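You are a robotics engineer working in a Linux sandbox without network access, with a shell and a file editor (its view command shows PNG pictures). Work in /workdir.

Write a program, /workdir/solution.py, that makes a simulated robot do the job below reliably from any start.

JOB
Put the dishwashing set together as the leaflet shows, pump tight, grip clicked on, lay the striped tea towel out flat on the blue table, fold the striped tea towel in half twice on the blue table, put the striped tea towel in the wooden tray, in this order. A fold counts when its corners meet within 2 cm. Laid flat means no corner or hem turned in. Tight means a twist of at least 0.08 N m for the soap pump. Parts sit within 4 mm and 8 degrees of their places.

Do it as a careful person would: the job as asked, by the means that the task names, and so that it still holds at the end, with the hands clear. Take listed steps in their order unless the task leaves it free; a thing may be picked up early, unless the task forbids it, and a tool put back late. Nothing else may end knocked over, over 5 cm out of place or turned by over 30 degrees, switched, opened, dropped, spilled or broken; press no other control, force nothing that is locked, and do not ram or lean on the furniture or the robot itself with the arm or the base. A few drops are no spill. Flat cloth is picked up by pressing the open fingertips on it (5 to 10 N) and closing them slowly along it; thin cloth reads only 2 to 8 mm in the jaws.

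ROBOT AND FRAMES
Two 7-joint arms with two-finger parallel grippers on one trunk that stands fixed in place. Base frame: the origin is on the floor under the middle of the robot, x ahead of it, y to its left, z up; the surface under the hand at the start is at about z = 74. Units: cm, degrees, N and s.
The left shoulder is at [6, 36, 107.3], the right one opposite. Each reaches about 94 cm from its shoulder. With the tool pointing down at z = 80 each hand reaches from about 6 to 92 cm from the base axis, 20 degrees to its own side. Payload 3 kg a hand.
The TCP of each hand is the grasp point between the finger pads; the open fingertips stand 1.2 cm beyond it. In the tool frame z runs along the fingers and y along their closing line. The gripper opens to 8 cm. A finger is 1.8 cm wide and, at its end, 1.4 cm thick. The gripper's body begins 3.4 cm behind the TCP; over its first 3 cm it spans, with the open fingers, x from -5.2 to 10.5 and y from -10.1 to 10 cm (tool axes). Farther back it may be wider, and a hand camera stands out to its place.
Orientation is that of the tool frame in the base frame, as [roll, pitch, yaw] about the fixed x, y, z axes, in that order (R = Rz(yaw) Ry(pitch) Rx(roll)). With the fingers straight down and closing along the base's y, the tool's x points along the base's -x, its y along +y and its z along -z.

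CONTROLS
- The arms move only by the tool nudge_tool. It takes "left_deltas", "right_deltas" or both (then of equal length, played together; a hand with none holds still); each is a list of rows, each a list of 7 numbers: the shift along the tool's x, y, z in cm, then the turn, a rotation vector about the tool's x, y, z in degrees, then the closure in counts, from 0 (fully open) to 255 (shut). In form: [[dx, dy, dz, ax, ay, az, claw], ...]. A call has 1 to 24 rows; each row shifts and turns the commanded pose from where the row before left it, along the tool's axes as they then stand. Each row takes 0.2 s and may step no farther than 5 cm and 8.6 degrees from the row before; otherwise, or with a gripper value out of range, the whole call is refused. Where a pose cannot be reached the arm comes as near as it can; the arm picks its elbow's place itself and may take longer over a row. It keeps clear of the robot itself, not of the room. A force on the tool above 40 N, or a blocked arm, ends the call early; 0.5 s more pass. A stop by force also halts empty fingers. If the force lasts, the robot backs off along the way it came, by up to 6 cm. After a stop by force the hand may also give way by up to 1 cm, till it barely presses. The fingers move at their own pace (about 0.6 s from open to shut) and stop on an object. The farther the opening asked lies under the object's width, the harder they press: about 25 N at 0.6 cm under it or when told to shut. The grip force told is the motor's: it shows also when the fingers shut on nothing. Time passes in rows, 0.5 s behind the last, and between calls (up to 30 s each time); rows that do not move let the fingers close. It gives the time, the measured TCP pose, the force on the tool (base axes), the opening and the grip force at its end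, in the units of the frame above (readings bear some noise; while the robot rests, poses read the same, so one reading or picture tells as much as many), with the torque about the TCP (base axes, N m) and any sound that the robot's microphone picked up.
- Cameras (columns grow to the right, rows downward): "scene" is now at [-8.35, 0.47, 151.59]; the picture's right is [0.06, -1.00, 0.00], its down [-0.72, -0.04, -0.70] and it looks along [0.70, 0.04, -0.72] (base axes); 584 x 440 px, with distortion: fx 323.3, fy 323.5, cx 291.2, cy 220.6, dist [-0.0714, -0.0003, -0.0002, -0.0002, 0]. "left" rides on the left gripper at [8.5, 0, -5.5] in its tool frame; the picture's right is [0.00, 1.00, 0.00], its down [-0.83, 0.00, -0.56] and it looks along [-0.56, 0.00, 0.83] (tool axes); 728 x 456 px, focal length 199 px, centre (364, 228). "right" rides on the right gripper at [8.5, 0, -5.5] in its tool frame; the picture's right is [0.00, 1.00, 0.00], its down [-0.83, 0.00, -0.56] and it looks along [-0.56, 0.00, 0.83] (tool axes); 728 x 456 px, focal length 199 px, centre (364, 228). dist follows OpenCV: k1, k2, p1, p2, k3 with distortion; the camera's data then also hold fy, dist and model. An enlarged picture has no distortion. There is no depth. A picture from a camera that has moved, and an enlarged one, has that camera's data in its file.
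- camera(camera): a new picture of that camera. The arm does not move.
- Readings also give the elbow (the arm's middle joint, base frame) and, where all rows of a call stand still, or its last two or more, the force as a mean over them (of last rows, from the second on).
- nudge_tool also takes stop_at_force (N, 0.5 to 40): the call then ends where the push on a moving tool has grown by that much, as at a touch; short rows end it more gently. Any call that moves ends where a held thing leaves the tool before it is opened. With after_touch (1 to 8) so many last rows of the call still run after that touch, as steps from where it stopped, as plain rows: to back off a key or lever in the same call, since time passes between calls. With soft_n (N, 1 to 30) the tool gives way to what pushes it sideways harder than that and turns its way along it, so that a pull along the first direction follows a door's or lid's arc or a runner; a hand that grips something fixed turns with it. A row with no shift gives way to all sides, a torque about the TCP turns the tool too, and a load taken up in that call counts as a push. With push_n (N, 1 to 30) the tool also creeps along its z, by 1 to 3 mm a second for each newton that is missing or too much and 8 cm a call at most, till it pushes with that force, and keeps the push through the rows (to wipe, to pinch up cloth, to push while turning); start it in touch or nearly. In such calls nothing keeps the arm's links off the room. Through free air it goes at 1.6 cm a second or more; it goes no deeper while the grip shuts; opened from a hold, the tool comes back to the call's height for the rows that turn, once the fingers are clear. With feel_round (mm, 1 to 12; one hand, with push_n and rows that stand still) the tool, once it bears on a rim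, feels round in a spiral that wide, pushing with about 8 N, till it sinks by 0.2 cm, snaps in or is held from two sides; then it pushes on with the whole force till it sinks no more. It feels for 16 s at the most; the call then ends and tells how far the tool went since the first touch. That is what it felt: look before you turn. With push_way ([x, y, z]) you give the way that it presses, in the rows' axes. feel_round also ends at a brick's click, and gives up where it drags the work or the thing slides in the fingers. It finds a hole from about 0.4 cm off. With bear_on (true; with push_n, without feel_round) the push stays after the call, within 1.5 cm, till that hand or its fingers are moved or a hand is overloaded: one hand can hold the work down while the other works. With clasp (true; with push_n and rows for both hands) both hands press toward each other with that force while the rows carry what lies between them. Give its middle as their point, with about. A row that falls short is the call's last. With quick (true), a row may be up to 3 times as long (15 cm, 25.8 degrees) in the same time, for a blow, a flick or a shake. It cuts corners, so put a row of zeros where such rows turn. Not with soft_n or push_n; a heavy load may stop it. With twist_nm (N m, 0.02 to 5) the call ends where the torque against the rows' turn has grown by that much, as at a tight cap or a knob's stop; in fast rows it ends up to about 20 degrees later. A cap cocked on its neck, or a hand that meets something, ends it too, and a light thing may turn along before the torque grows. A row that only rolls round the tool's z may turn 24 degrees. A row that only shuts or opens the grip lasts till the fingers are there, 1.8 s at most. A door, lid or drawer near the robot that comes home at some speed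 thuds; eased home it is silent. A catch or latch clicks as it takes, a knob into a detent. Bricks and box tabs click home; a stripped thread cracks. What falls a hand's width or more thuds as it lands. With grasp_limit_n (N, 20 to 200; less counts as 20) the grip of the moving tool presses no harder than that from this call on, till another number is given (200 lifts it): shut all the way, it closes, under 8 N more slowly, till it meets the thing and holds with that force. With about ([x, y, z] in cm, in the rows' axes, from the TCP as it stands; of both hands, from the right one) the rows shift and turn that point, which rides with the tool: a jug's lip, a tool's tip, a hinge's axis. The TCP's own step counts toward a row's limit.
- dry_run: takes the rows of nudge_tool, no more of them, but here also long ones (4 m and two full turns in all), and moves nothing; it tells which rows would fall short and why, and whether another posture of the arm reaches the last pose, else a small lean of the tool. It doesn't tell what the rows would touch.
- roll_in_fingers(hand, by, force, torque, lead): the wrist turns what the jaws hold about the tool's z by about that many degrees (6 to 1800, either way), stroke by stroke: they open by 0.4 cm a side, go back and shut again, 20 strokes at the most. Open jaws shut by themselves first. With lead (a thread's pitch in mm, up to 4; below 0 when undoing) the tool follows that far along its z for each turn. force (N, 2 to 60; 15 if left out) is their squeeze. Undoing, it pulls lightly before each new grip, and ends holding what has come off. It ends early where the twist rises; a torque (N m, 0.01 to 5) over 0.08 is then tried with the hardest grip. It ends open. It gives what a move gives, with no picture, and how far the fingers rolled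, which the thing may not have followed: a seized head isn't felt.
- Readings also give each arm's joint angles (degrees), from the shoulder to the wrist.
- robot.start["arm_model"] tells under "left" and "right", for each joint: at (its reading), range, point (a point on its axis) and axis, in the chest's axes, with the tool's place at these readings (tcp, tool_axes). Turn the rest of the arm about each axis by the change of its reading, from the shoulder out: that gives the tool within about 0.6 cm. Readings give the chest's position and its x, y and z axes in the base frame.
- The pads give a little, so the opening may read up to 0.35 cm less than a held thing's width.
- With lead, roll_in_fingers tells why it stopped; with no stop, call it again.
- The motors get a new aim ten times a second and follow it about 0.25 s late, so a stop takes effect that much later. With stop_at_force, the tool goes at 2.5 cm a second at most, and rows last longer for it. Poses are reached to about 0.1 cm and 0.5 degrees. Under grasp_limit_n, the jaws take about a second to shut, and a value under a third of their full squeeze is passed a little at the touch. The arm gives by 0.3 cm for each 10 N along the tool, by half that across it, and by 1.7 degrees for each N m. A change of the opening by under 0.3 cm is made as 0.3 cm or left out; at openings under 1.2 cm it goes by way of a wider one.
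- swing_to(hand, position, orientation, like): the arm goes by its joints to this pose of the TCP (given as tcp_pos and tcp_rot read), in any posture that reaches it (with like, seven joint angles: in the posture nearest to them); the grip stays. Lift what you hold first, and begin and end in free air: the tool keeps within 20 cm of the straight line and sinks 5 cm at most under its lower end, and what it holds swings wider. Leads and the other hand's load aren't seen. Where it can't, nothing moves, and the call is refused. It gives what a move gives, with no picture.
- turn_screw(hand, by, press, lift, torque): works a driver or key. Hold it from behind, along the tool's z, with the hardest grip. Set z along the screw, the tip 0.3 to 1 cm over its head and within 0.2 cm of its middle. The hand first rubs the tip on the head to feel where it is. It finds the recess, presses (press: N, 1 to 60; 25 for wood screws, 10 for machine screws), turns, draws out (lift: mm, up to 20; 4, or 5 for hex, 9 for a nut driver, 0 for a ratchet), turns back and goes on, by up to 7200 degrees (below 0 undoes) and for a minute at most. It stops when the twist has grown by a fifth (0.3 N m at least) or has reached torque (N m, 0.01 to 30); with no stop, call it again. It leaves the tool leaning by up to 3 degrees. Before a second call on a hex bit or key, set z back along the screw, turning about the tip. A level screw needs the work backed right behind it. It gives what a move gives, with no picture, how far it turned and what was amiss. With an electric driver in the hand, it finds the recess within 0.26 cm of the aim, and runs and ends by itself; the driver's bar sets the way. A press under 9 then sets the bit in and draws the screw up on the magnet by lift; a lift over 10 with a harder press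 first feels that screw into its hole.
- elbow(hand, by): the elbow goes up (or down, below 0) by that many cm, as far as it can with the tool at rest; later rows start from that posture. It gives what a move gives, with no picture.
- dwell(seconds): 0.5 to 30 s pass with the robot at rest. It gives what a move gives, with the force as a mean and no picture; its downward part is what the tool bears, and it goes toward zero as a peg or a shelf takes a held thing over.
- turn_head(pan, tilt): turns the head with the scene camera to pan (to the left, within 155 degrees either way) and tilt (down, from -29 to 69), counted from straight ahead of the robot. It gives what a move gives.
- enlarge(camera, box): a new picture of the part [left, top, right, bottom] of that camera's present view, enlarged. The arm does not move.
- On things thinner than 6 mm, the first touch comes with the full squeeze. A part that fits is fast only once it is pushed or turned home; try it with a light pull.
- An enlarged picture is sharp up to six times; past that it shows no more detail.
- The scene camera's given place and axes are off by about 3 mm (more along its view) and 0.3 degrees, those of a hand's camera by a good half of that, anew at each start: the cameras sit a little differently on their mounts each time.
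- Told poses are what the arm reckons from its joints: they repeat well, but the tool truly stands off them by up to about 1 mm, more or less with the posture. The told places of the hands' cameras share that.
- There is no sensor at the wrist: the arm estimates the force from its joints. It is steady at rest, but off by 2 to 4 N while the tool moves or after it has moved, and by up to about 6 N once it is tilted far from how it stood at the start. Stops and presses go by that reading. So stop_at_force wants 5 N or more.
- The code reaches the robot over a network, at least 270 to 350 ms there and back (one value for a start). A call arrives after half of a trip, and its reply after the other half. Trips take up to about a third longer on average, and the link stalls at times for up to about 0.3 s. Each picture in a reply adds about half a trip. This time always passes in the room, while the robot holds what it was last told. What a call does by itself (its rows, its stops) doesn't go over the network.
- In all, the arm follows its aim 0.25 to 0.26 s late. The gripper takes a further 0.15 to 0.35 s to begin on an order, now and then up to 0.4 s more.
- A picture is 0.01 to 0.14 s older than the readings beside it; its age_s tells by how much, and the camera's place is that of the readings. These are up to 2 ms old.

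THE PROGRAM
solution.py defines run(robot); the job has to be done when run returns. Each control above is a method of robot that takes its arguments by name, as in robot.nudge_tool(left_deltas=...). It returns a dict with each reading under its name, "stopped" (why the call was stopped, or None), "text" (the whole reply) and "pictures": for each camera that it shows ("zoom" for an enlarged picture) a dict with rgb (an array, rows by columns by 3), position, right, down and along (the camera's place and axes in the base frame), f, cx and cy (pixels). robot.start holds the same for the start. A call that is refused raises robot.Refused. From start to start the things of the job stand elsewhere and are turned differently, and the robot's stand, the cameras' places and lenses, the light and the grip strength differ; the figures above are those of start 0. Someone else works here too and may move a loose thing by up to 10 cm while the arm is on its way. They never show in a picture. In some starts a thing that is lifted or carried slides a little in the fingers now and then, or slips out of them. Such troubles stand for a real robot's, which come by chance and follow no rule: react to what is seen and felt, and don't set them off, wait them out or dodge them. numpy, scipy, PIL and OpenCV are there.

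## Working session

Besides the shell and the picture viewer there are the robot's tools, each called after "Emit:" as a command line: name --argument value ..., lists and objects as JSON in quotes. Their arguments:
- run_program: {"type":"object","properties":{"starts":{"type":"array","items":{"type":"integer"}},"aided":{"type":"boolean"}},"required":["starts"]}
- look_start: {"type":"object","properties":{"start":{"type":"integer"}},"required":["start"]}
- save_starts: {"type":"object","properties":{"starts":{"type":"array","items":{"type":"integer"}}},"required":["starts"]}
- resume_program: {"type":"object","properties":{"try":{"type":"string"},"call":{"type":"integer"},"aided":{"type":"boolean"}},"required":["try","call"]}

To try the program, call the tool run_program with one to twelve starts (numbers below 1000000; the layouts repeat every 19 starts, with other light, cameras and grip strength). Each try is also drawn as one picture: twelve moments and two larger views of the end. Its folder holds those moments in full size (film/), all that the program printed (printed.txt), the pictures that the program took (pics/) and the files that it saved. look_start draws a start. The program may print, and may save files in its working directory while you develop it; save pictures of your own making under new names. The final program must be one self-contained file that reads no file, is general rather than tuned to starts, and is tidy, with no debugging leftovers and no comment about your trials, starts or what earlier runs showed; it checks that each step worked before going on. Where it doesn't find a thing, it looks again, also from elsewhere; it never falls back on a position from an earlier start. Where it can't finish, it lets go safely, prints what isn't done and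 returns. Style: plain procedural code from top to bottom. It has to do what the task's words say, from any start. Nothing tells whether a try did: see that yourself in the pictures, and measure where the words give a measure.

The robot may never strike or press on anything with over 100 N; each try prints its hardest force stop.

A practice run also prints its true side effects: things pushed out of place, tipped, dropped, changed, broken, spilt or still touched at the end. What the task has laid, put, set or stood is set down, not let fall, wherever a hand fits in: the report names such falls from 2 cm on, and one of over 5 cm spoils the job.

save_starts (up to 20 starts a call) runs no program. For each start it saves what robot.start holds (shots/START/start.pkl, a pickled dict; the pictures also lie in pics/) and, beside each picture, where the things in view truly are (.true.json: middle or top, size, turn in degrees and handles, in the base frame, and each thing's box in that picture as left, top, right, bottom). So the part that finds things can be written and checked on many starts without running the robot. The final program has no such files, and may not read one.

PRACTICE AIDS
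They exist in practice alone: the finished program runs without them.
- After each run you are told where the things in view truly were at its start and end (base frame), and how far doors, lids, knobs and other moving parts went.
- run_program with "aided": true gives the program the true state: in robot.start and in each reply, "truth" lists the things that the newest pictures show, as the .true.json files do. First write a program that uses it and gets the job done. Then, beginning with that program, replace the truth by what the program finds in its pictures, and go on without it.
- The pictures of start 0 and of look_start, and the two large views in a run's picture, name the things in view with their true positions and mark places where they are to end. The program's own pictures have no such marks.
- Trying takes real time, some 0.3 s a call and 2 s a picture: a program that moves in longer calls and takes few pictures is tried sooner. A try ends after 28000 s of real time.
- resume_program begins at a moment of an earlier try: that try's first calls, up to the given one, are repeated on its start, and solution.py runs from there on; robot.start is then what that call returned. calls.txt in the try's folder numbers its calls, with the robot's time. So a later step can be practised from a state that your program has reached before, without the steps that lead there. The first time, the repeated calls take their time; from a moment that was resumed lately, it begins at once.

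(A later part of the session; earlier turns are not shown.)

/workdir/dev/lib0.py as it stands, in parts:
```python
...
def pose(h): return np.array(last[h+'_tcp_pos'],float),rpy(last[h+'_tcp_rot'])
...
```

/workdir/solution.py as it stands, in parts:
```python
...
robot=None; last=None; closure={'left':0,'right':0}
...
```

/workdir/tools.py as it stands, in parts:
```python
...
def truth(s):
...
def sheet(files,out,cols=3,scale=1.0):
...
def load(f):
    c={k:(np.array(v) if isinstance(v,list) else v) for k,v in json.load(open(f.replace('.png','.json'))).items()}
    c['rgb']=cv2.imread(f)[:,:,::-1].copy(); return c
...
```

```bash
cd /workdir && ls runs runs/008_start1 runs/008_start1/pics && cat runs/008_start1/pics/$(ls runs/008_start1/pics | grep json | tail -1) | head -c 3000; python -c "
from tools import *
import json
for t in truth(1): print(json.dumps(t)[:900])
"
```

```text
runs:
002_start0
003_start0
004_start0
005_start0
006_start14
006_start4
006_start7
007_start14
007_start4
007_start7
008_start1
008_start14
008_start15
008_start17
008_start18
008_start2
008_start3
008_start4
008_start5
008_start9

runs/008_start1:
calls.txt
film
film.png
pics
printed.txt
solution.py

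runs/008_start1/pics:
000_left.json
000_left.png
000_right.json
000_right.png
000_scene.json
000_scene.png
002_scene.json
002_scene.png
003_zoom.json
003_zoom.png
004_zoom.json
004_zoom.png
006_zoom.json
006_zoom.png
009_zoom.json
009_zoom.png
012_zoom.json
012_zoom.png
014_zoom.json
014_zoom.png
017_zoom.json
017_zoom.png
{"position": [65.65, 19.44, 99.33], "right": [-0.9675, 0.253, 0.007], "down": [0.213, 0.7989, 0.5625], "along": [0.1368, 0.5456, -0.8268], "f": 462.7, "cx": 368.7, "cy": 388.5, "age_s": 0.041}{"name": "stoneware organizer", "centre": [67.2, 25.8, 75.5], "size": [22.0, 8.4, 3.0], "yaw": -100.0, "tilt": 0, "foot_top_z": [74.0, 77.0], "box": [547, 123, 699, 191]}
{"name": "drain insert", "centre": [55.0, 14.7, 76.3], "size": [7.0, 6.4, 4.6], "yaw": 22.0, "tilt": 0, "foot_top_z": [74.0, 78.6], "box": [567, 40, 632, 111]}
{"name": "scouring pad", "centre": [51.8, 48.2, 76.5], "size": [6.4, 2.5, 5.0], "yaw": 82.0, "tilt": 0, "foot_top_z": [74.0, 79.0]}
{"name": "scouring pad", "centre": [37.7, 17.4, 76.5], "size": [6.4, 2.5, 5.0], "yaw": 99.0, "tilt": 0, "foot_top_z": [74.0, 79.0]}
{"name": "amber soap bottle", "centre": [63.6, 2.2, 79.1], "size": [4.8, 4.8, 10.2], "yaw": 140.0, "tilt": 0, "foot_top_z": [74.0, 84.2], "box": [481, 123, 544, 162]}
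{"name": "brush cup", "centre": [44.5, -2.9, 75.4], "size": [5.2, 5.2, 2.9], "yaw": 171.0, "tilt": 0, "foot_top_z": [74.0, 76.9], "box": [492, 0, 516, 6]}
{"name": "dish soap cake", "centre": [53.5, 3.5, 74.6], "size": [4.2, 4.2, 1.2], "yaw": -10.0, "tilt": 0, "foot_top_z": [74.0, 75.2], "box": [513, 47, 548, 83]}
{"name": "pot brush head", "centre": [44.2, 7.5, 76.3], "size": [4.2, 4.2, 4.6], "yaw": 13.0, "tilt": 0, "foot_top_z": [74.0, 78.6]}
{"name": "soap pump", "centre": [63.9, 43.1, 76.2], "size": [3.6, 5.4, 12.0], "yaw": -26.0, "tilt": 102, "foot_top_z": [72.7, 79.7], "box": [683, 128, 728, 152]}
{"name": "pot brush grip", "centre": [44.2, 21.7, 75.8], "size": [3.6, 3.6, 3.7], "yaw": -38.0, "tilt": 0, "foot_top_z": [74.0, 77.7]}
{"name": "striped tea towel", "centre": [59.4, -14.2, 76.2], "corners": [[73.0, -16.9, 76.6], [71.5, -11.3, 74.3], [49.4, -6.5, 74.7], [43.2, -16.9, 74.1]], "top_z": 81.0, "own_corners": [[62.3, -16.7, 74.9], [74.3, -15.9, 76.1], [62.3, -9.5, 77.8], [43.2, -16.9, 74.1]], "lies_open": 0.2, "box": [369, 0, 476, 196]}
{"name": "blue table", "top": [64.9, -5.0, 74.0], "size": [118.0, 57.8], "yaw": -90.0}
{"name": "tray", "top": [55.0, -42.0, 74.5], "size": [21.0, 28.0], "yaw": -90.0}
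{"name": "pump stand", "centre": [55.4, 37.0, 78.2], "size": [6.8, 7.2, 8.5], "yaw": -100.0, "tilt": 0, "foot_top_z": [74.0, 82.5], "box": [691, 63, 728, 111]}
{"name": "wooden tray", "centre": [55.0, -42.0, 75.1], "size": [22.0, 29.0, 2.2], "yaw": -90.0, "tilt": 0, "foot_top_z": [74.0, 76.2], "box": [120, 0, 316, 174]}
{"name": "leaflet", "centre": [84.9, 21.9, 87.3], "size": [42.0, 19.3, 26.5], "yaw": -89.0, "tilt": 0, "foot_top_z": [74.0, 100.5], "box": [448, 195, 728, 366]}
```

```bash
cd /workdir && rm -f v.png && python -c "
from tools import *
f=sorted(glob.glob('runs/008_start1/pics/*.png'))
sheet([f[i] for i in (3,4,5,6,7,9)],'v.png',2,1.0)
"
```

```text
(no output)
```

View /workdir/v.png

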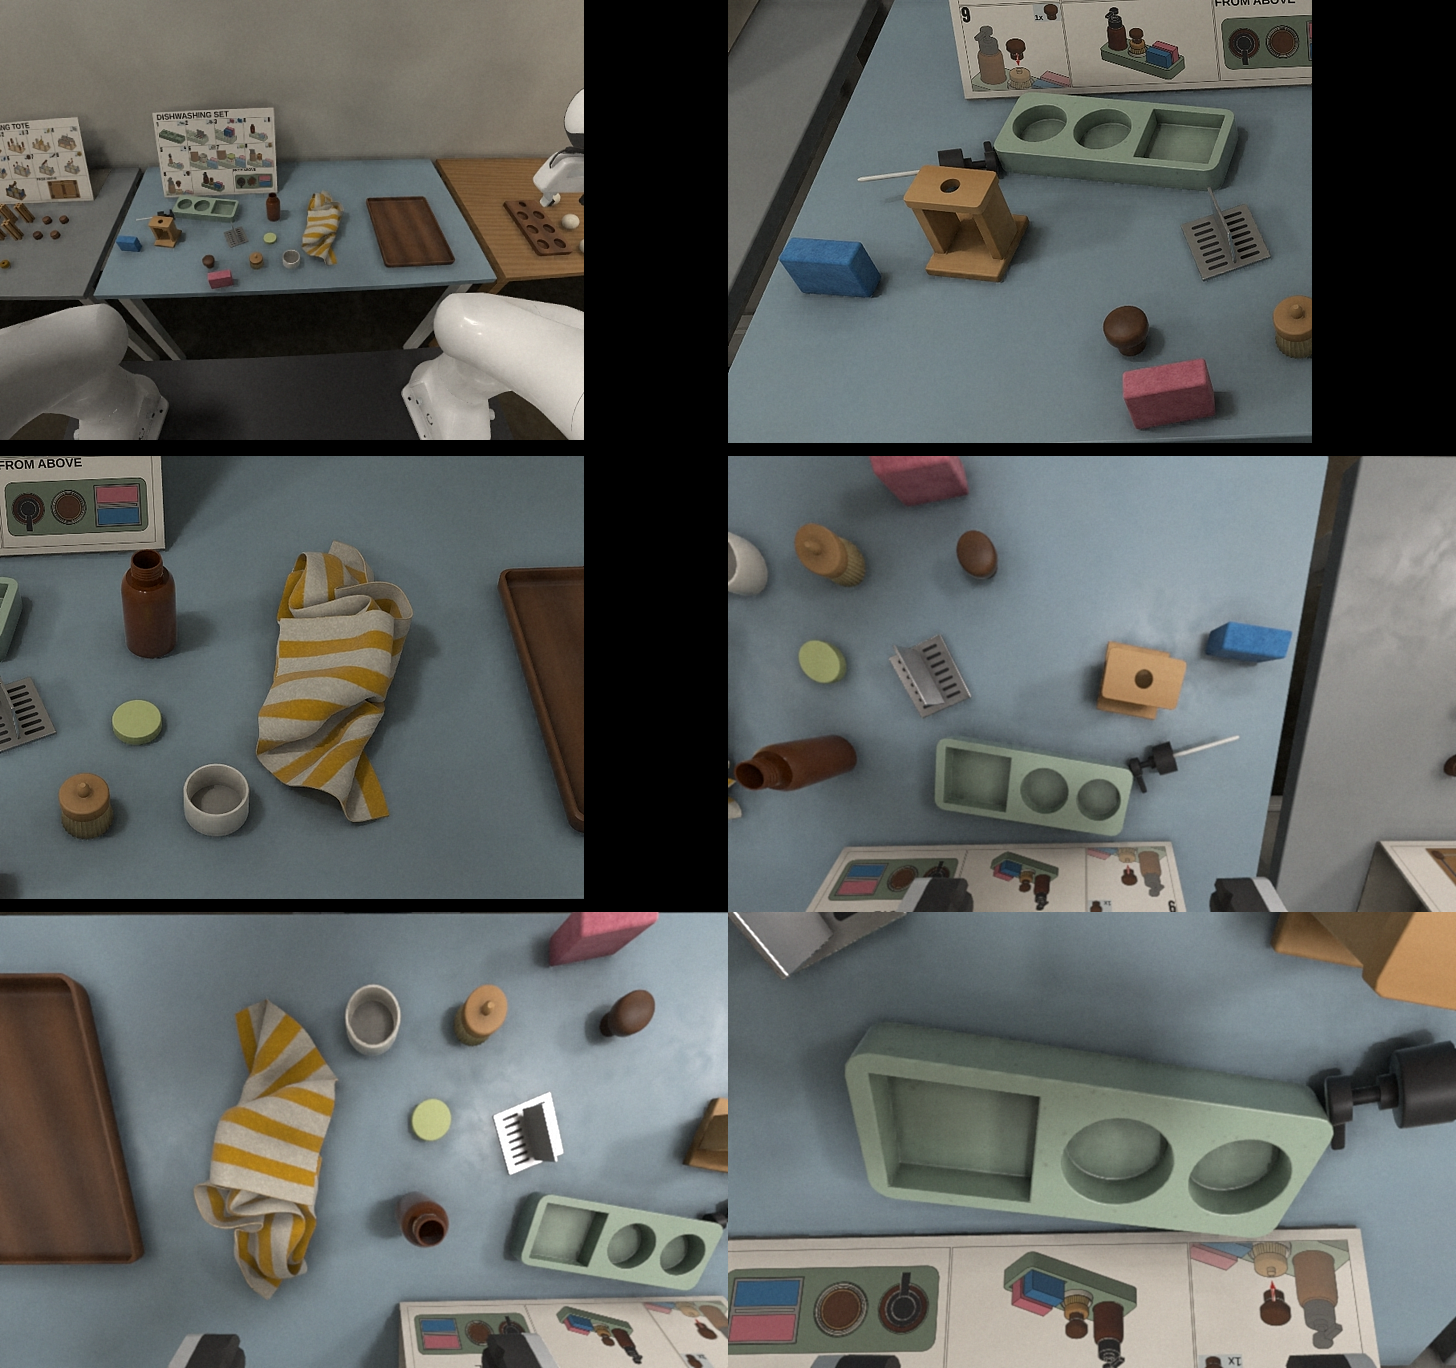

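```bash
mkdir -p /workdir/src && cd /workdir && cat > src/a_geom.py <<'EOF'
import cv2
import numpy as np
from scipy import ndimage
from scipy.spatial.transform import Rotation

TABLE = 74.0
RANDOM = np.random.default_rng(0)


# ---------------------------------------------------------------- frames (4 x 4, cm and degrees)

def shift(x=0.0, y=0.0, z=0.0):
    frame = np.eye(4)
    frame[:3, 3] = x, y, z
    return frame


def turn(x=0.0, y=0.0, z=0.0):
    """The frame turned by a rotation vector."""
    frame = np.eye(4)
    frame[:3, :3] = Rotation.from_rotvec([x, y, z], degrees=True).as_matrix()
    return frame


def inverse(frame):
    return np.linalg.inv(frame)


def apply(frame, points):
    return np.asarray(points, float) @ frame[:3, :3].T + frame[:3, 3]


def unit(vectors):
    return vectors / (np.linalg.norm(vectors, axis=-1, keepdims=True) + 1e-9)


def wrap(angle, period=360.0):
    return (angle + period / 2) % period - period / 2


def heading(vector):
    return np.degrees(np.arctan2(vector[1], vector[0]))


def rotation_vector(frame):
    return Rotation.from_matrix(frame[:3, :3]).as_rotvec(degrees=True)


def pointing_down(position, yaw=0.0, tilt=0.0, side=0.0):
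    """A tool pose. At yaw 0 the camera is on the robot's side; a tilt above 0 raises the camera."""
    return shift(*position) @ turn(z=yaw) @ turn(y=180) @ turn(y=tilt) @ turn(x=side)


# ---------------------------------------------------------------- shapes

RING_ANGLES = np.radians(np.concatenate([90 * k + np.linspace(0, 90, 9) for k in range(4)]))
RING_CORNERS = np.repeat([[1, 1], [-1, 1], [-1, -1], [1, -1]], 9, axis=0)


def ring(z, half_x, half_y, radius):
    """The points round a level rectangle with rounded corners."""
    flat = RING_CORNERS * [half_x - radius, half_y - radius] + radius * np.c_[np.cos(RING_ANGLES), np.sin(RING_ANGLES)]
    return np.c_[flat, np.full(len(flat), z)]


def solid(sections, place=np.eye(4)):
    """A body through cross-sections of rising z, each (z, radius) or (z, half x, half y, corner radius)."""
    sections = np.array([(z, *size) if len(size) == 3 else (z, *size * 3) for z, *size in sections], float)
    capped = [(sections[0, 0], 0, 0, 0), *sections, (sections[-1, 0], 0, 0, 0)]
    rings = np.array([ring(*section) for section in capped])
    angles = RING_ANGLES + wrap(np.roll(RING_ANGLES, -1) - RING_ANGLES, 2 * np.pi) / 2
    outward = np.c_[np.cos(angles), np.sin(angles), 0 * angles]
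    middles = (rings + np.roll(rings, -1, 1)) / 2
    rise = np.diff(middles, axis=0)
    normals = unit(outward * rise[..., 2:] - [0, 0, 1] * (rise * outward).sum(-1, keepdims=True))
    return dict(sections=sections, inward=inverse(place), rings=apply(place, rings),
                normals=normals @ place[:3, :3].T, middles=apply(place, (middles[1:] + middles[:-1]) / 2))


def box(x, y, z, radius=0.02):
    half = (x[1] - x[0]) / 2, (y[1] - y[0]) / 2, radius
    return solid([(z[0], *half), (z[1], *half)], shift(np.mean(x), np.mean(y)))


def distance(solids, points):
    """About how far the points lie outside the solids (below 0: inside)."""
    nearest = np.full(points.shape[:-1], np.inf)
    for body in solids:
        x, y, z = np.moveaxis(apply(body["inward"], points), -1, 0)
        heights = body["sections"][:, 0]
        half_x, half_y, radius = (np.interp(z, heights, body["sections"][:, k]) for k in (1, 2, 3))
        dx, dy = np.abs(x) - half_x + radius, np.abs(y) - half_y + radius
        flat = np.hypot(np.maximum(dx, 0), np.maximum(dy, 0)) + np.minimum(np.maximum(dx, dy), 0) - radius
        dz = np.maximum(heights[0] - z, z - heights[-1])
        outside = np.hypot(np.maximum(flat, 0), np.maximum(dz, 0))
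        nearest = np.minimum(nearest, outside + np.minimum(np.maximum(flat, dz), 0))
    return nearest


def along_segments(starts, ends, spacing):
    """Evenly spaced points on line segments, and the segments' directions there."""
    lengths = np.linalg.norm(ends - starts, axis=1)
    total = np.cumsum(lengths)
    marks = np.arange(spacing / 2, total[-1], spacing)
    index = np.searchsorted(total, marks)
    ways = unit(ends - starts)[index]
    return ends[index] - ways * (total[index] - marks)[:, None], ways


def surface(solids, spacing=0.5):
    """Points all over the solids."""
    points = []
    for body in solids:
        for lower, upper in zip(body["rings"], body["rings"][1:]):
            for share in np.linspace(0, 1, int(np.linalg.norm(upper - lower, axis=1).max() / spacing) + 2):
                loop = lower + share * (upper - lower)
                points += [loop[::9], along_segments(loop, np.roll(loop, -1, 0), spacing)[0]]
    points = np.concatenate(points)
    return points[np.unique(np.round(points / spacing * 1.5), axis=0, return_index=True)[1]]


def model(solids, lines=()):
    """A thing's shape, from its foot up. Lines are rims that show on its faces."""
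    return dict(solids=solids, lines=list(lines), points=surface(solids))


EOF
cat > src/b_models.py <<'EOF'
BOTTLE_WELL, CUP_WELL, SQUARE_WELL, WELL_FLOOR = -7.7, -1.3, 6.4, 0.6
PAD = model([solid([(0, 3.0, 1.05, 0.1), (0.2, 3.2, 1.25, 0.3), (4.8, 3.2, 1.25, 0.3), (5, 3.0, 1.05, 0.1)])])
MODELS = {
    "organizer": model([solid([(0, 11, 4.2, 1.2), (3, 11, 4.2, 1.2)])],
                       [ring(3, 2.6, 2.6, 2.6) + [BOTTLE_WELL, 0, 0], ring(3, 2.8, 2.8, 2.8) + [CUP_WELL, 0, 0],
                        ring(3, 3.65, 3.35, 0.02) + [SQUARE_WELL, 0, 0]]),
    "insert": model([box((-3.5, 3.5), (-3.2, 3.2), (0, 0.3)), box((-3.5, 3.5), (-0.1, 0.1), (0.3, 4.6))]),
    "pink pad": PAD,
    "blue pad": PAD,
    "bottle": model([solid([(0, 2.4), (7.6, 2.4), (8.2, 2.0), (8.6, 1.35), (10.2, 1.35)])]),
    "pump": model([solid([(0, 0.25), (7, 0.25)]), solid([(7, 1.8), (9, 1.8)]), solid([(9, 0.45), (10.8, 0.45)]),
                   solid([(10.8, 1.1), (12, 1.1)]), box((-0.4, 0.4), (-3.6, 0), (11.3, 12))]),
    "cup": model([solid([(0, 2.6), (2.9, 2.6)])], [ring(2.9, 2.3, 2.3, 2.3)]),
    "cake": model([solid([(0, 2.1), (1.2, 2.1)])]),
    "brush head": model([solid([(0, 2.1), (2.2, 1.9), (3.4, 1.9)]), solid([(3.4, 0.45), (4.3, 0.45), (4.6, 0.2)])]),
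    "brush grip": model([solid([(0, 1.15), (1.6, 1.0), (2.0, 1.5), (2.6, 1.8), (3.2, 1.5), (3.6, 0.8), (3.7, 0.3)])]),
    "stand": model([box((-3.4, 3.4), (-3.6, 3.6), (0, 0.8)), box((-3.4, 3.4), (-2.3, 2.3), (7.7, 8.5)),
                    box((-3.0, -2.2), (-2, 2), (0.8, 7.7)), box((2.2, 3.0), (-2, 2), (0.8, 7.7))]),
}


EOF
cat > src/c_fit.py <<'EOF'
# ---------------------------------------------------------------- fitting shapes to pictures

def project(view, points):
    offset = np.asarray(points, float) - view["position"]
    depth = np.maximum(offset @ view["along"], 0.1)
    return np.stack([view["cx"] + view["f"] * (offset @ view["right"]) / depth,
                     view["cy"] + view["f"] * (offset @ view["down"]) / depth], -1)


def inside(view, pixels, margin=2):
    height, width = view["rgb"].shape[:2]
    return ((pixels >= margin) & (pixels < [width - margin, height - margin])).all(-1)


def sample(image, pixels, border=cv2.BORDER_REPLICATE):
    """The image at a 2-d array of pixel places."""
    return cv2.remap(image, (pixels - 0.5).astype(np.float32), None, cv2.INTER_LINEAR, borderMode=border)


def shades(rgb):
    """Logarithmic brightness, red against green, and blue against both."""
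    red, green, blue = np.moveaxis(np.log(cv2.GaussianBlur(rgb.astype(np.float32), (0, 0), 1.0) + 12), -1, 0)
    return np.dstack([(red + green + blue) / 3, red - green, blue - (red + green) / 2])


def unhidden(view, points, bodies):
    """Which of the points the camera sees past the bodies, each (model, frame)."""
    steps = np.r_[0.25:3:0.15, 3:15:0.4]
    rays = points[:, None] + unit(view["position"] - points)[:, None] * steps[:, None]
    seen = inside(view, project(view, points))
    for shape, frame in bodies:
        local = apply(inverse(frame), rays)
        near = ((local > shape["points"].min(0) - 0.1) & (local < shape["points"].max(0) + 0.1)).all(-1)
        hit = np.zeros(near.shape, bool)
        hit[near] = distance(shape["solids"], local[near]) < -0.03
        seen &= ~hit.any(1)
    return seen


def outline(view, shape, frame, others=()):
    """Points on the edges that a thing shows to the camera, and the edges' directions."""
    eye = apply(inverse(frame), view["position"])
    starts = list(shape["lines"])
    ends = [np.roll(line, -1, 0) for line in shape["lines"]]
    for body in shape["solids"]:
        rings, normals = body["rings"], body["normals"]
        front = ((eye - body["middles"]) * normals).sum(-1) > 0
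        sharp = (normals[1:] * normals[:-1]).sum(-1) < 0.5
        around = (front[1:] != front[:-1]) | (sharp & front[1:])
        upward = front != np.roll(front, 1, 1)
        starts += [rings[1:-1][around], rings[:-1][upward]]
        ends += [np.roll(rings, -1, 1)[1:-1][around], rings[1:][upward]]
    spacing = np.ptp(shape["points"], axis=0).max() / 35
    points, ways = along_segments(np.concatenate(starts), np.concatenate(ends), spacing)
    points, ways = apply(frame, points), ways @ frame[:3, :3].T
    seen = unhidden(view, points, [(shape, frame), *others])
    return points[seen], ways[seen]


def edge_profiles(view, points, ways, reach):
    """How edge-like the picture is across each outline point, within reach (cm) to either side."""
    pixels = project(view, points)
    tangent = unit(project(view, points + 0.01 * ways) - pixels)
    normal = tangent[:, ::-1] * [1, -1]
    scale = view["f"] / np.median((points - view["position"]) @ view["along"])
    step = max(0.5, reach * scale / 40)
    offsets = np.arange(-40, 41) * step
    strip = sum(sample(view["shades"], pixels[:, None] + normal[:, None] * offsets[:, None] + tangent[:, None] * side)
                for side in (-2, 0, 2)) / 3
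    slope = ndimage.gaussian_filter1d(strip, 1.0, axis=1, order=1) / step
    strength = np.linalg.norm(slope * [1.0, 2.0, 2.0], axis=-1)
    strongest = ndimage.maximum_filter1d(strength, int(max(0.4 * scale, 8) / step) | 1, axis=1)
    return strength / (strongest + 0.02), normal / step


def moved(frame, ways, amounts):
    """The frame after shifts along, and turns about, axes through its origin: each way is 6 numbers."""
    step = np.asarray(amounts) @ np.asarray(ways, float)
    return shift(*frame[:3, 3] + step[:3]) @ turn(*step[3:]) @ shift(*-frame[:3, 3]) @ frame


def fit(views, shape, frame, ways, others=(), spreads=(1.0, 0.4, 0.15)):
    """Moves the frame by about the ways till the outline lies on edges. Gives it, and the share that does."""
    quality = 0.0
    for spread in spreads:
        tables, slopes = [], []
        for view in views:
            points, directions = outline(view, shape, frame, [*others, *view["blockers"]])
            if len(points) < 8:
                continue
            motions = np.array([apply(moved(frame, [way], [0.01]) @ inverse(frame), points) for way in ways])
            reach = 250 * spread * np.linalg.norm(motions - points, axis=-1).max()
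            table, normal = edge_profiles(view, points, directions, reach)
            tables.append(table)
            slopes.append(100 * ((project(view, motions) - project(view, points)) * normal).sum(-1))
        if not tables:
            return frame, 0.0
        table, slope = np.concatenate(tables), np.concatenate(slopes, axis=1)
        rows = np.arange(len(table))
        best, sigma = np.zeros(len(ways)), np.full(len(ways), spread)
        for blur in (2.5, 2.0, 1.5, 1.0, 0.7, 0.5, 0.5):
            trials = best + sigma * RANDOM.standard_normal((400, len(ways)))
            trials[0] = best
            smooth = ndimage.gaussian_filter1d(table, blur, axis=1)
            score = smooth[rows, np.clip(np.rint(trials @ slope) + 40, 0, 80).astype(int)].mean(1)
            elite = trials[np.argsort(0.002 * (trials ** 2).sum(1) / spread ** 2 - score)[:16]]
            best, sigma = elite[:6].mean(0), elite.std(0) + 0.02 * spread
        frame = moved(frame, ways, best)
        quality = table[rows, np.clip(np.rint(best @ slope) + 40, 0, 80).astype(int)].mean()
    return frame, quality


EOF
cat > vt.py <<'EOF'
# vision test helpers
import glob, json, sys, time, numpy as np, cv2
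import tools
def lib(*parts):
    g={}
    for f in sorted(glob.glob('/workdir/src/*.py')):
        if not parts or f.split('/')[-1][0] in parts: exec(compile(open(f).read(),f,'exec'),g)
    return g
NAMES={'stoneware organizer':'organizer','drain insert':'insert','amber soap bottle':'bottle','brush cup':'cup','dish soap cake':'cake','pot brush head':'brush head','pot brush grip':'brush grip','pump stand':'stand','soap pump':'pump'}
def draw(g,view,shape,frame,others=(),img=None,col=(0,255,0),k=1):
    im=view['rgb'][:,:,::-1].copy() if img is None else img
    P,_=g['outline'](view,shape,frame,others)
    for u,v in g['project'](view,P):
        cv2.circle(im,(int((u*k-.5)*16),int((v*k-.5)*16)),14,col,-1,cv2.LINE_AA,4)
    return im
def crop(g,view,shape,frame,size=360,gamma=1.0,others=(),pad=1.15):
    uv=g['project'](view,g['apply'](frame,shape['points']))
    c=(uv.min(0)+uv.max(0))/2; h=np.ptp(uv,axis=0).max()/2*pad
    k=size/2/h
    M=np.array([[k,0,size/2-k*c[0]+.5*k-.5],[0,k,size/2-k*c[1]+.5*k-.5]])
    im=cv2.warpAffine(view['rgb'][:,:,::-1].copy(),M,(size,size),flags=cv2.INTER_CUBIC)
    im=(255*(im/255.)**gamma).astype(np.uint8)
    P,_=g['outline'](view,shape,frame,others)
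    for u,v in (g['project'](view,P)-c)*k+size/2:
        cv2.circle(im,(int((u-.5)*16),int((v-.5)*16)),12,(0,255,0),-1,cv2.LINE_AA,4)
    return im
def view(g,f):
    v=tools.load(f); v['shades']=g['shades'](v['rgb']); v['blockers']=[]; return v
EOF
cat > /tmp/t1.py <<'EOF'
import sys; sys.path.insert(0,'/workdir')
from vt import *
g=lib('a','b','c'); globals().update(g)
T={}
for t in tools.truth(0):
    if 'centre' in t and 'size' in t:
        n=NAMES.get(t['name'],t['name']); print(n,t['centre'],t['yaw'],t['tilt'])
        T.setdefault(n,[]).append(shift(*t['centre'][:2],74)@turn(z=t['yaw']))
pics={'organizer':(25,28),'insert':(30,33),'blue pad':(35,38),'bottle':(45,48),'cup':(50,53),'cake':(55,58),'brush head':(60,63),'brush grip':(70,73),'stand':(75,77)}
ims=[]
for n,ks in pics.items():
    vs=[view(g,f'/workdir/runs/003_start0/pics/{k:03d}_zoom.png') for k in ks]
    F=T[n][0] if n in T else min(T['scouring pad'],key=lambda F:np.abs(project(vs[0],F[:3,3])-[364,228]).max())
    for v in vs:
        t0=time.time()
        G,q=fit([v],MODELS[n],F,[[.5,0,0,0,0,0],[0,.5,0,0,0,0],[0,0,0,0,0,4]][:3 if n in('organizer','insert','blue pad','stand') else 2])
        print(n,np.round(G[:3,3]-F[:3,3],2),np.round(rotation_vector(G@inverse(F)),1),round(q,2),round(time.time()-t0,2))
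        ims.append(crop(g,v,MODELS[n],G,300,0.7))
tools.sheet(ims,'/workdir/v.png',6)
EOF
rm -f v.png; python /tmp/t1.py
```

```text
organizer [72.3, 38.9, 75.5] -86.0 0
insert [51.0, 18.2, 76.3] 153.0 0
scouring pad [46.0, 51.0, 76.5] -134.0 0
scouring pad [59.6, 36.7, 76.5] 12.0 0
bottle [70.3, 21.3, 79.1] 14.0 0
cup [46.0, -0.1, 75.4] 93.0 0
cake [51.3, 7.6, 74.6] 22.0 0
brush head [66.8, 8.9, 76.3] 142.0 0
pump [53.5, 52.7, 76.2] 91.0 102
brush grip [61.6, 27.3, 75.8] 153.0 0
stand [57.1, 44.2, 78.2] -88.0 0
wooden tray [60.0, -32.0, 75.1] -90.0 0
organizer [ 0.26 -0.33  0.  ] [0.  0.  0.3] 0.46 0.03
organizer [ 0.19 -0.1   0.  ] [0.  0.  0.5] 0.55 0.03
insert [ 0.5  -0.32  0.  ] [ 0.   0.  -0.2] 0.4 0.04
insert [ 0.36 -0.33  0.  ] [ 0.   0.  -0.3] 0.47 0.04
blue pad [ 0.33 -0.02  0.  ] [ 0.   0.  -1.6] 0.55 0.02
blue pad [ 0.39 -0.05  0.  ] [ 0.   0.  -1.2] 0.8 0.02
bottle [ 0.48 -0.31  0.  ] [0. 0. 0.] 0.52 0.02
bottle [ 0.62 -0.28  0.  ] [0. 0. 0.] 0.6 0.02
cup [ 0.3 -0.3  0. ] [0. 0. 0.] 0.45 0.04
cup [ 0.19 -0.3   0.  ] [0. 0. 0.] 0.46 0.04
cake [ 0.33 -0.3   0.  ] [ 0.  0. -0.] 0.7 0.02
cake [ 0.25 -0.33  0.  ] [ 0.  0. -0.] 0.65 0.02
brush head [ 0.49 -0.32  0.  ] [0. 0. 0.] 0.41 0.03
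brush head [ 0.66 -0.32  0.  ] [0. 0. 0.] 0.41 0.03
brush grip [ 0.62 -0.24  0.  ] [0. 0. 0.] 0.69 0.02
brush grip [ 0.79 -0.17  0.  ] [0. 0. 0.] 0.44 0.02
stand [ 0.47 -0.19  0.  ] [0. 0. 0.] 0.43 0.04
stand [-0.05 -0.11  0.  ] [0.  0.  0.3] 0.49 0.03
```

View /workdir/v.png

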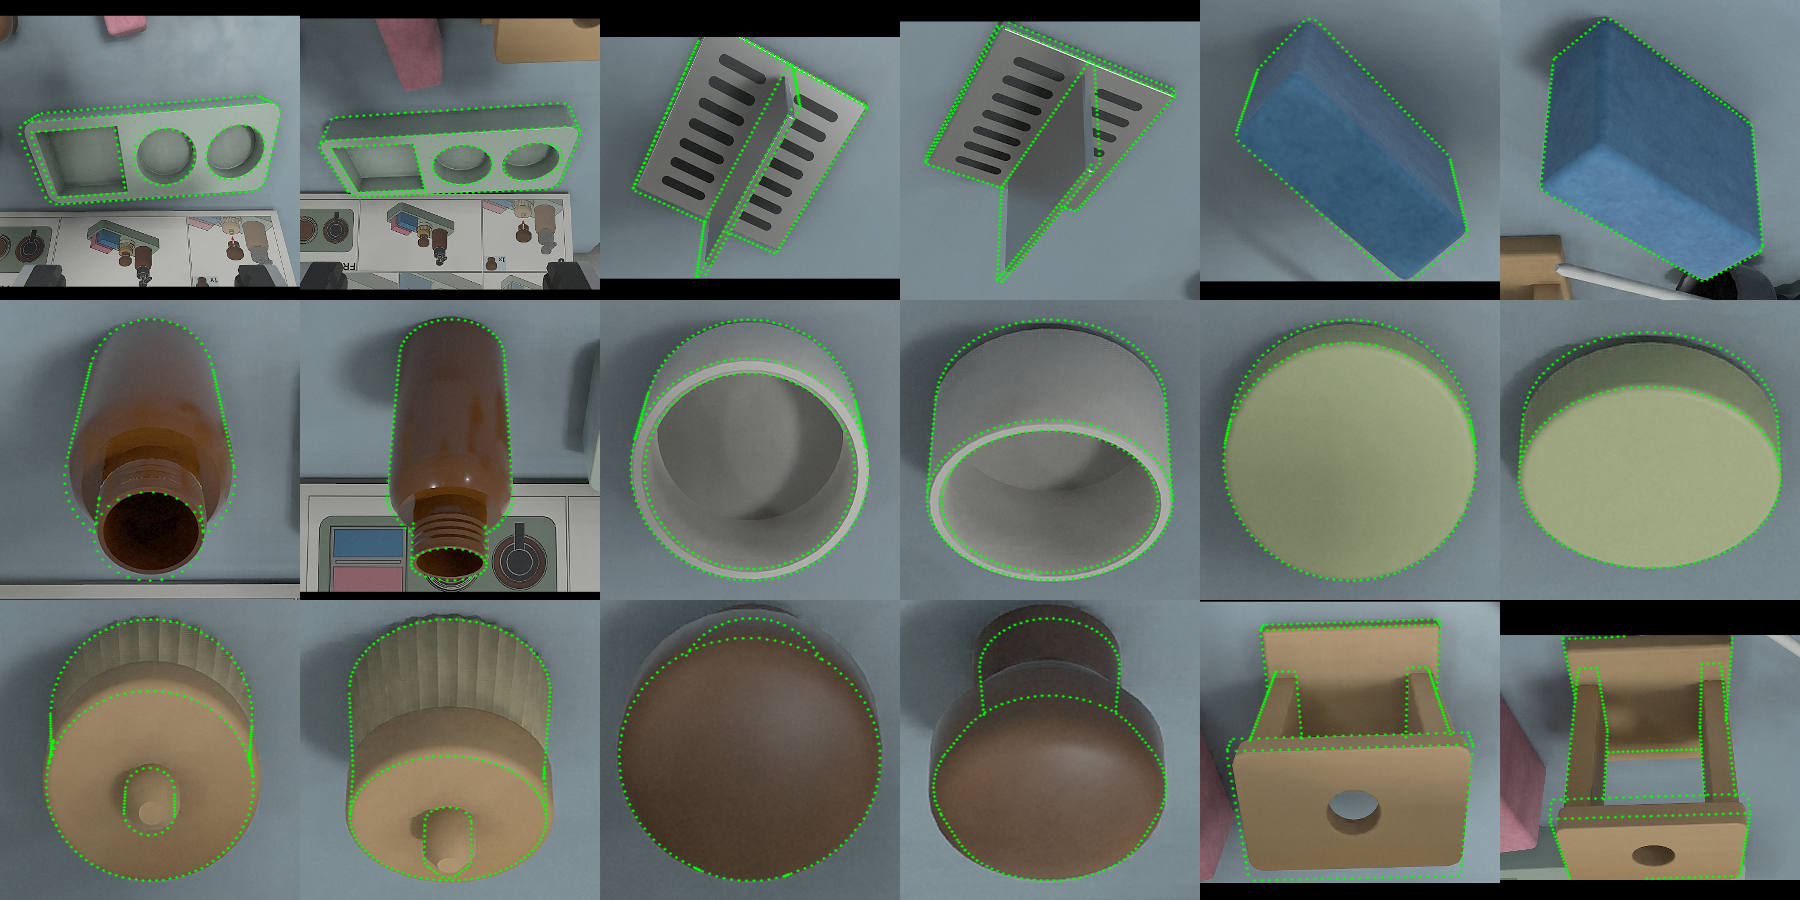

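```bash
cd /workdir
cat > src/d_motion.py <<'EOF'
# ---------------------------------------------------------------- moving the arms

SHOULDERS = {"left": np.array([6.0, 36.0]), "right": np.array([6.0, -36.0])}
EASY_YAW = {"left": -45.0, "right": 45.0}
state = {"robot": None, "reading": None, "claw": {"left": 0, "right": 0}}


class Setback(Exception):
    """A step did not work as it should."""


def command(name, **arguments):
    reply = getattr(state["robot"], name)(**arguments)
    if "left_tcp_pos" in reply:
        state["reading"] = reply
    return reply


def tool(hand):
    frame = shift(*state["reading"][hand + "_tcp_pos"])
    frame[:3, :3] = Rotation.from_euler("xyz", state["reading"][hand + "_tcp_rot"], degrees=True).as_matrix()
    return frame


def opening(hand):
    return state["reading"][hand + "_grip_width"]


def raised(frame, height):
    return shift(z=height) @ frame


def wrist_turn(hand, frame):
    """How far the pose's yaw lies from the middle of the wrist's range."""
    return wrap(heading(frame[:3, 1]) - 90 - heading(frame[:2, 3] - SHOULDERS[hand]) - EASY_YAW[hand])


def pose_numbers(hand, frame):
    """The position, yaw, tilt and side tilt of a pose, with the yaw counted within the wrist's range."""
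    yaw, tilt, side = Rotation.from_matrix((frame @ turn(y=180))[:3, :3]).as_euler("ZYX", degrees=True)
    middle = heading(frame[:2, 3] - SHOULDERS[hand]) + EASY_YAW[hand]
    return np.r_[frame[:3, 3], middle + wrap(yaw - middle), tilt, -side]


def between(hand, start, goal, step=4.5, count=None):
    """Evenly spaced poses after start, up to goal."""
    first, last = pose_numbers(hand, start), pose_numbers(hand, goal)
    change = last - first
    count = count or int(max(np.linalg.norm(change[:3]) / step, np.abs(change[3:]).sum() / 8)) + 1
    return [pointing_down(numbers[:3], *numbers[3:]) for numbers in np.linspace(first, last, count + 1)[1:]]


def through(hand, goals, step=4.5):
    """Poses from the present one through all the goals."""
    stops = [tool(hand), *goals]
    return [pose for start, goal in zip(stops, stops[1:]) for pose in between(hand, start, goal, step)]


def rows_for(hand, poses):
    steps = [inverse(start) @ goal for start, goal in zip([tool(hand), *poses], poses)]
    return [[*map(float, step[:3, 3]), *map(float, rotation_vector(step)), state["claw"][hand]] for step in steps]


def play(paths, **options):
    """Sends each hand along its poses. Gives why it stopped early, or None."""
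    for first in range(0, len(next(iter(paths.values()))), 24):
        rows = {hand + "_deltas": rows_for(hand, poses[first:first + 24]) for hand, poses in paths.items()}
        stopped = command("nudge_tool", **rows, **options)["stopped"]
        if stopped:
            return stopped
    return None


def move(hand, *goals, step=4.5, **options):
    return play({hand: through(hand, goals, step)}, **options)


def claw_for(width):
    return int(round(np.clip(255 * (1 - width / 8), 0, 255)))


def set_fingers(hand, width, **options):
    state["claw"][hand] = claw_for(width)
    command("nudge_tool", **{hand + "_deltas": [[0, 0, 0, 0, 0, 0, state["claw"][hand]]]}, **options)
    return opening(hand)


def within_reach(hand, goals):
    """Whether the arm can follow the way through the goals."""
    poses = through(hand, goals)
    poses = poses[::-(len(poses) // 24 + 1)][::-1]
    reply = state["robot"].dry_run(**{hand + "_deltas": rows_for(hand, poses)})
    return hand + " hand would fall short" not in reply


EOF
cat > src/e_plan.py <<'EOF'
# ---------------------------------------------------------------- keeping clear of things

# Boxes in the tool frame, each (lowest corner, highest corner).
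HAND_BOXES = [((-1.7, -10.2, -5.0), (1.7, 10.2, -3.4)), ((-2.4, -10.2, -8.0), (2.4, 10.2, -5.0)),
              ((-3.2, -10.2, -11.5), (3.2, 10.2, -8.0)), ((-5.2, -1.7, -8.9), (0.0, 1.7, -4.3)),
              ((7.2, -1.5, -8.7), (11.0, 1.5, -4.5)), ((0.0, -1.5, -11.5), (9.0, 1.5, -6.4)),
              ((-4.6, -4.6, -16.0), (4.6, 4.6, -11.5)), ((-6.0, -6.0, -27.0), (6.0, 6.0, -16.0))]
FINGER_STEPS = [(-0.3, 1.2, 1.5), (-1.8, -0.3, 2.0), (-3.4, -1.8, 2.6)]
CORNERS = np.array([[x, y, z] for x in (0, 1) for y in (0, 1) for z in (0, 1)])
world = {"things": {}, "fixed": np.zeros((0, 3)), "towel": np.zeros((0, 3))}


def finger_boxes(narrowest, widest):
    """The room that the fingers take up between two openings."""
    return [((-0.9, min(inner, outer), back), (0.9, max(inner, outer), front))
            for back, front, thickness in FINGER_STEPS
            for inner, outer in np.outer([-1, 1], [narrowest / 2, widest / 2 + thickness])]


def load_box(name, grasp):
    """The box round a held thing; grasp is the tool's pose in the thing's frame."""
    points = apply(inverse(grasp), MODELS[name]["points"])
    return [(points.min(0), points.max(0))]


def obstacles(*but):
    things = [apply(frame, MODELS[name]["points"]) for name, frame in world["things"].items() if name not in but]
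    return np.concatenate([world["fixed"], world["towel"], *things])


def clearance(pose, boxes, points):
    """The least gap between the boxes at this tool pose and the points, up to 3 cm."""
    low, high = np.moveaxis(np.array(boxes, float), 1, 0)
    local = apply(inverse(pose), points)
    local = local[((local > low.min(0) - 3) & (local < high.max(0) + 3)).all(1)]
    beyond = np.maximum(low[:, None] - local, local - high[:, None])
    return (np.linalg.norm(np.maximum(beyond, 0), axis=-1) + np.minimum(beyond.max(-1), 0)).min(initial=3.0)


def height_over_table(pose, boxes):
    low, high = np.moveaxis(np.array(boxes, float), 1, 0)
    return apply(pose, low[:, None] + CORNERS * (high - low)[:, None])[..., 2].min() - TABLE


def room_at(pose, fingers, points, own=np.zeros((0, 3))):
    """The least gap round the hand at a pose and on its way in. Only the fingers may touch the own points."""
    gaps = [height_over_table(pose, HAND_BOXES), height_over_table(pose, fingers) + 0.8,
            clearance(pose, HAND_BOXES, own) + 0.8]
    for back in (0, 2.5, 5):
        if min(gaps) > 0:
            gaps.append(clearance(pose @ shift(z=-back), HAND_BOXES + fingers, points))
    return min(gaps)


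def way_over(hand, start, goal, boxes, points):
    """Stops from start to goal that lead up, across and down, no higher than is needed to pass the points."""
    best = None
    for height in min(start[2, 3], goal[2, 3]) + np.arange(0, 24, 2.0):
        up, down = (raised(pose, max(height - pose[2, 3], 0)) for pose in (start, goal))
        gap = min(min(clearance(pose, boxes, points), height_over_table(pose, boxes))
                  for pose in between(hand, up, down, 2.0))
        if best is None or gap > best[0] + 0.2:
            best = gap, [up, down, goal]
        if gap > 1.5:
            break
    return best[1]


def travel(hand, goal, load=(), but=()):
    """Takes the hand, and the load's boxes, over everything to the goal."""
    boxes = HAND_BOXES + finger_boxes(opening(hand), max(opening(hand), 8 - state["claw"][hand] * 8 / 255)) + list(load)
    stopped = move(hand, *way_over(hand, tool(hand), goal, boxes, obstacles(*but)))
    if stopped:
        raise Setback(f"the {hand} hand was stopped on its way: {stopped}")
    if np.linalg.norm(tool(hand)[:3, 3] - goal[:3, 3]) > 1.5:
        raise Setback(f"the {hand} hand fell short")


EOF
cat > mk.sh <<'EOF'
#!/bin/bash
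# usage: ./mk.sh abcde [extra files]
cd /workdir; p=$1; shift
cat $(ls src/[$p]_*.py) "$@" > solution.py && python -m py_compile solution.py && wc -l solution.py
EOF
chmod +x mk.sh
cat > dev/aid.py <<'EOF'
NAMES={'stoneware organizer':'organizer','drain insert':'insert','amber soap bottle':'bottle','brush cup':'cup','dish soap cake':'cake','pot brush head':'brush head','pot brush grip':'brush grip','pump stand':'stand'}
def tr(name): return [t for t in state['reading']['truth'] if t['name']==name]
def brief(t): return (t['centre'],t['yaw'],t['tilt'])
def show(tag,h='left'):
    r=state['reading']; n=pose_numbers(h,tool(h))
    print(tag,'t',r['t'],np.round(n,2).tolist(),'F',r[h+'_contact_force'],'T',r[h+'_ft_torque'],'w',r[h+'_grip_width'],r[h+'_gripper_force'],r['stopped'] or '',[l for l in r['text'].split('\n') if 'sound' in l or 'heard' in l or 'felt' in l] or '')
def joints(h='left'): return state['reading'][h+'_joint angles']
def zoom_box(c,P,rad,W,H):
    u,v=project(c,P); z=(np.array(P)-c['position'])@c['along']
    hh=min(max(c['f']*rad/z,H/12),H/2); hw=hh*W/H
    u=np.clip(u,hw,W-hw); v=np.clip(v,hh,H-hh)
    return [int(b) for b in (u-hw,v-hh,u+hw,v+hh)]
def zoom_hand(h,P,rad):
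    T=tool(h); R=T[:3,:3]
    c=dict(position=apply(T,[8.5,0,-5.5]),right=R@[0,1,0],down=R@[-.827,0,-.562],along=R@[-.562,0,.827],f=198.9,cx=364,cy=228)
    return state['robot'].enlarge(camera=h,box=zoom_box(c,P,rad,728,456))['pictures']['zoom']
def zoom_scene(P,rad):
    c={k:np.array(v) for k,v in state['scene'].items() if k in('position','right','down','along','f','cx','cy')}
    return state['robot'].enlarge(camera='scene',box=zoom_box(c,P,rad,584,440))['pictures']['zoom']
def aided_world():
    W=world['things']; W.clear(); pads=[]
    for t in state['reading']['truth']:
        if t['name'] in NAMES: W[NAMES[t['name']]]=shift(*t['centre'][:2],t['foot_top_z'][0])@turn(z=t['yaw'])
        if t['name']=='scouring pad': pads.append(shift(*t['centre'][:2],t['foot_top_z'][0])@turn(z=t['yaw']))
        if t['name']=='leaflet':
            F=shift(*t['centre'][:2],74)@turn(z=t['yaw'])
            world['fixed']=apply(F,[[a,-9.65+s*.4,s] for a in np.arange(-21,21.1,1.) for s in np.arange(0,26.6,1.)])
        if t['name']=='striped tea towel':
            c=np.array(t['corners'])[:,:2]; m=c.mean(0)
            world['towel']=np.array([[*(m+(a+(b-a)*s-m)*k),74+h] for a,b in zip(c,np.roll(c,1,0)) for s in np.linspace(0,1,12) for k,h in ((1,1),(1,3),(.7,5),(.3,7))])
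    if len(pads)==2: W['pink pad'],W['blue pad']=pads
    for t in tr('soap pump'): state['pump']=t
def begin(robot):
    state['robot']=robot; state['reading']=robot.start
    if 'scene' in robot.start.get('pictures',{}): state['scene']=robot.start['pictures']['scene']
    for h in ('left','right'):
        state['claw'][h]=claw_for(opening(h)) if robot.start[h+'_gripper_force']<5 else 255
EOF
cat > dev/e5.py <<'EOF'
def run(robot):
    begin(robot); h='left'
    play({'left':between('left',tool('left'),pointing_down([30,62,112]),count=24),'right':between('right',tool('right'),pointing_down([30,-58,112]),count=24)})
    state['scene']=command('camera',camera='scene')['pictures']['scene']; move(h,tool(h)); aided_world(); print(list(world['things']),state['pump'])
    # precision of moves
    G=pointing_down([55,20,100],-40)
    for k in range(3):
        move(h,G); E=inverse(G)@tool(h); print('err',np.round(E[:3,3],3),np.round(rotation_vector(E),2))
    for k in range(2):
        command('nudge_tool',left_deltas=[[0]*7]); E=inverse(G)@tool(h); print('zero',np.round(E[:3,3],3),np.round(rotation_vector(E),2))
    eye=np.array(state['scene']['position']); P=np.array([38,8,130.]); y=unit(P-eye)
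    z=unit(np.array([0,0,-1.])+y*y[2]); PH=shift(*P); PH[:3,:3]=np.c_[np.cross(y,z),y,z]
    for name,gz,w in (('brush grip',3.0,3.6),('brush head',3.4,4.0),('bottle',7.2,4.8),('cup',2.9,5.2),('insert',4.0,0.2),('cake',1.6,4.2)):
        F=world['things'][name]; pts=obstacles(name); fb=finger_boxes(w,min(w+1.6,8))
        yaws=[0,180] if name=='insert' else range(0,360,10)
        c=[F@pointing_down([0,0,gz],a) for a in yaws]
        G=max(c,key=lambda G:min(room_at(G,fb,pts),1.5)-abs(wrist_turn(h,G))/200)
        print(name,round(room_at(G,fb,pts),2),round(wrist_turn(h,G)))
        state['claw'][h]=claw_for(min(w+1.6,8))
        travel(h,G@shift(z=-5)); move(h,G,step=2); set_fingers(h,0,grasp_limit_n=25); show('grip')
        move(h,raised(G,6),raised(G,30)); move(h,PH); show('photo')
        zoom_scene(apply(PH,[0,0,gz/2-.3]),6.5 if name=='bottle' else 4); zoom_hand(h,apply(PH,[0,0,gz/2]),6)
        move(h,raised(G,30),raised(G,3)); move(h,raised(G,.1),step=1); set_fingers(h,min(w+1.6,8)); move(h,raised(G,6))
EOF
./mk.sh abcde dev/aid.py dev/e5.py; python - <<'EOF'
from vt import *
g=lib(); globals().update(g)
for a in ([10,20,30],[-170,-50,10],[-200,30,-20]):
    print(pose_numbers('left',pointing_down([60,20,80],*a)))
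print(pointing_down([0,0,0]).round(2)); print(pointing_down([0,0,0],0,30).round(2))
print({k:len(m['points']) for k,m in MODELS.items()})
EOF
```

```text
492 solution.py
[60. 20. 80. 10. 20. 30.]
[  60.   20.   80. -170.  -50.   10.]
[  60.   20.   80. -200.   30.  -20.]
[[-1.  0.  0.  0.]
 [ 0.  1.  0.  0.]
 [-0.  0. -1.  0.]
 [ 0.  0.  0.  1.]]
[[-0.87  0.   -0.5   0.  ]
 [ 0.    1.    0.    0.  ]
 [ 0.5   0.   -0.87  0.  ]
 [ 0.    0.    0.    1.  ]]
{'organizer': 3004, 'insert': 810, 'pink pad': 588, 'blue pad': 588, 'bottle': 803, 'pump': 468, 'cup': 423, 'cake': 232, 'brush head': 370, 'brush grip': 248, 'stand': 1747}
```

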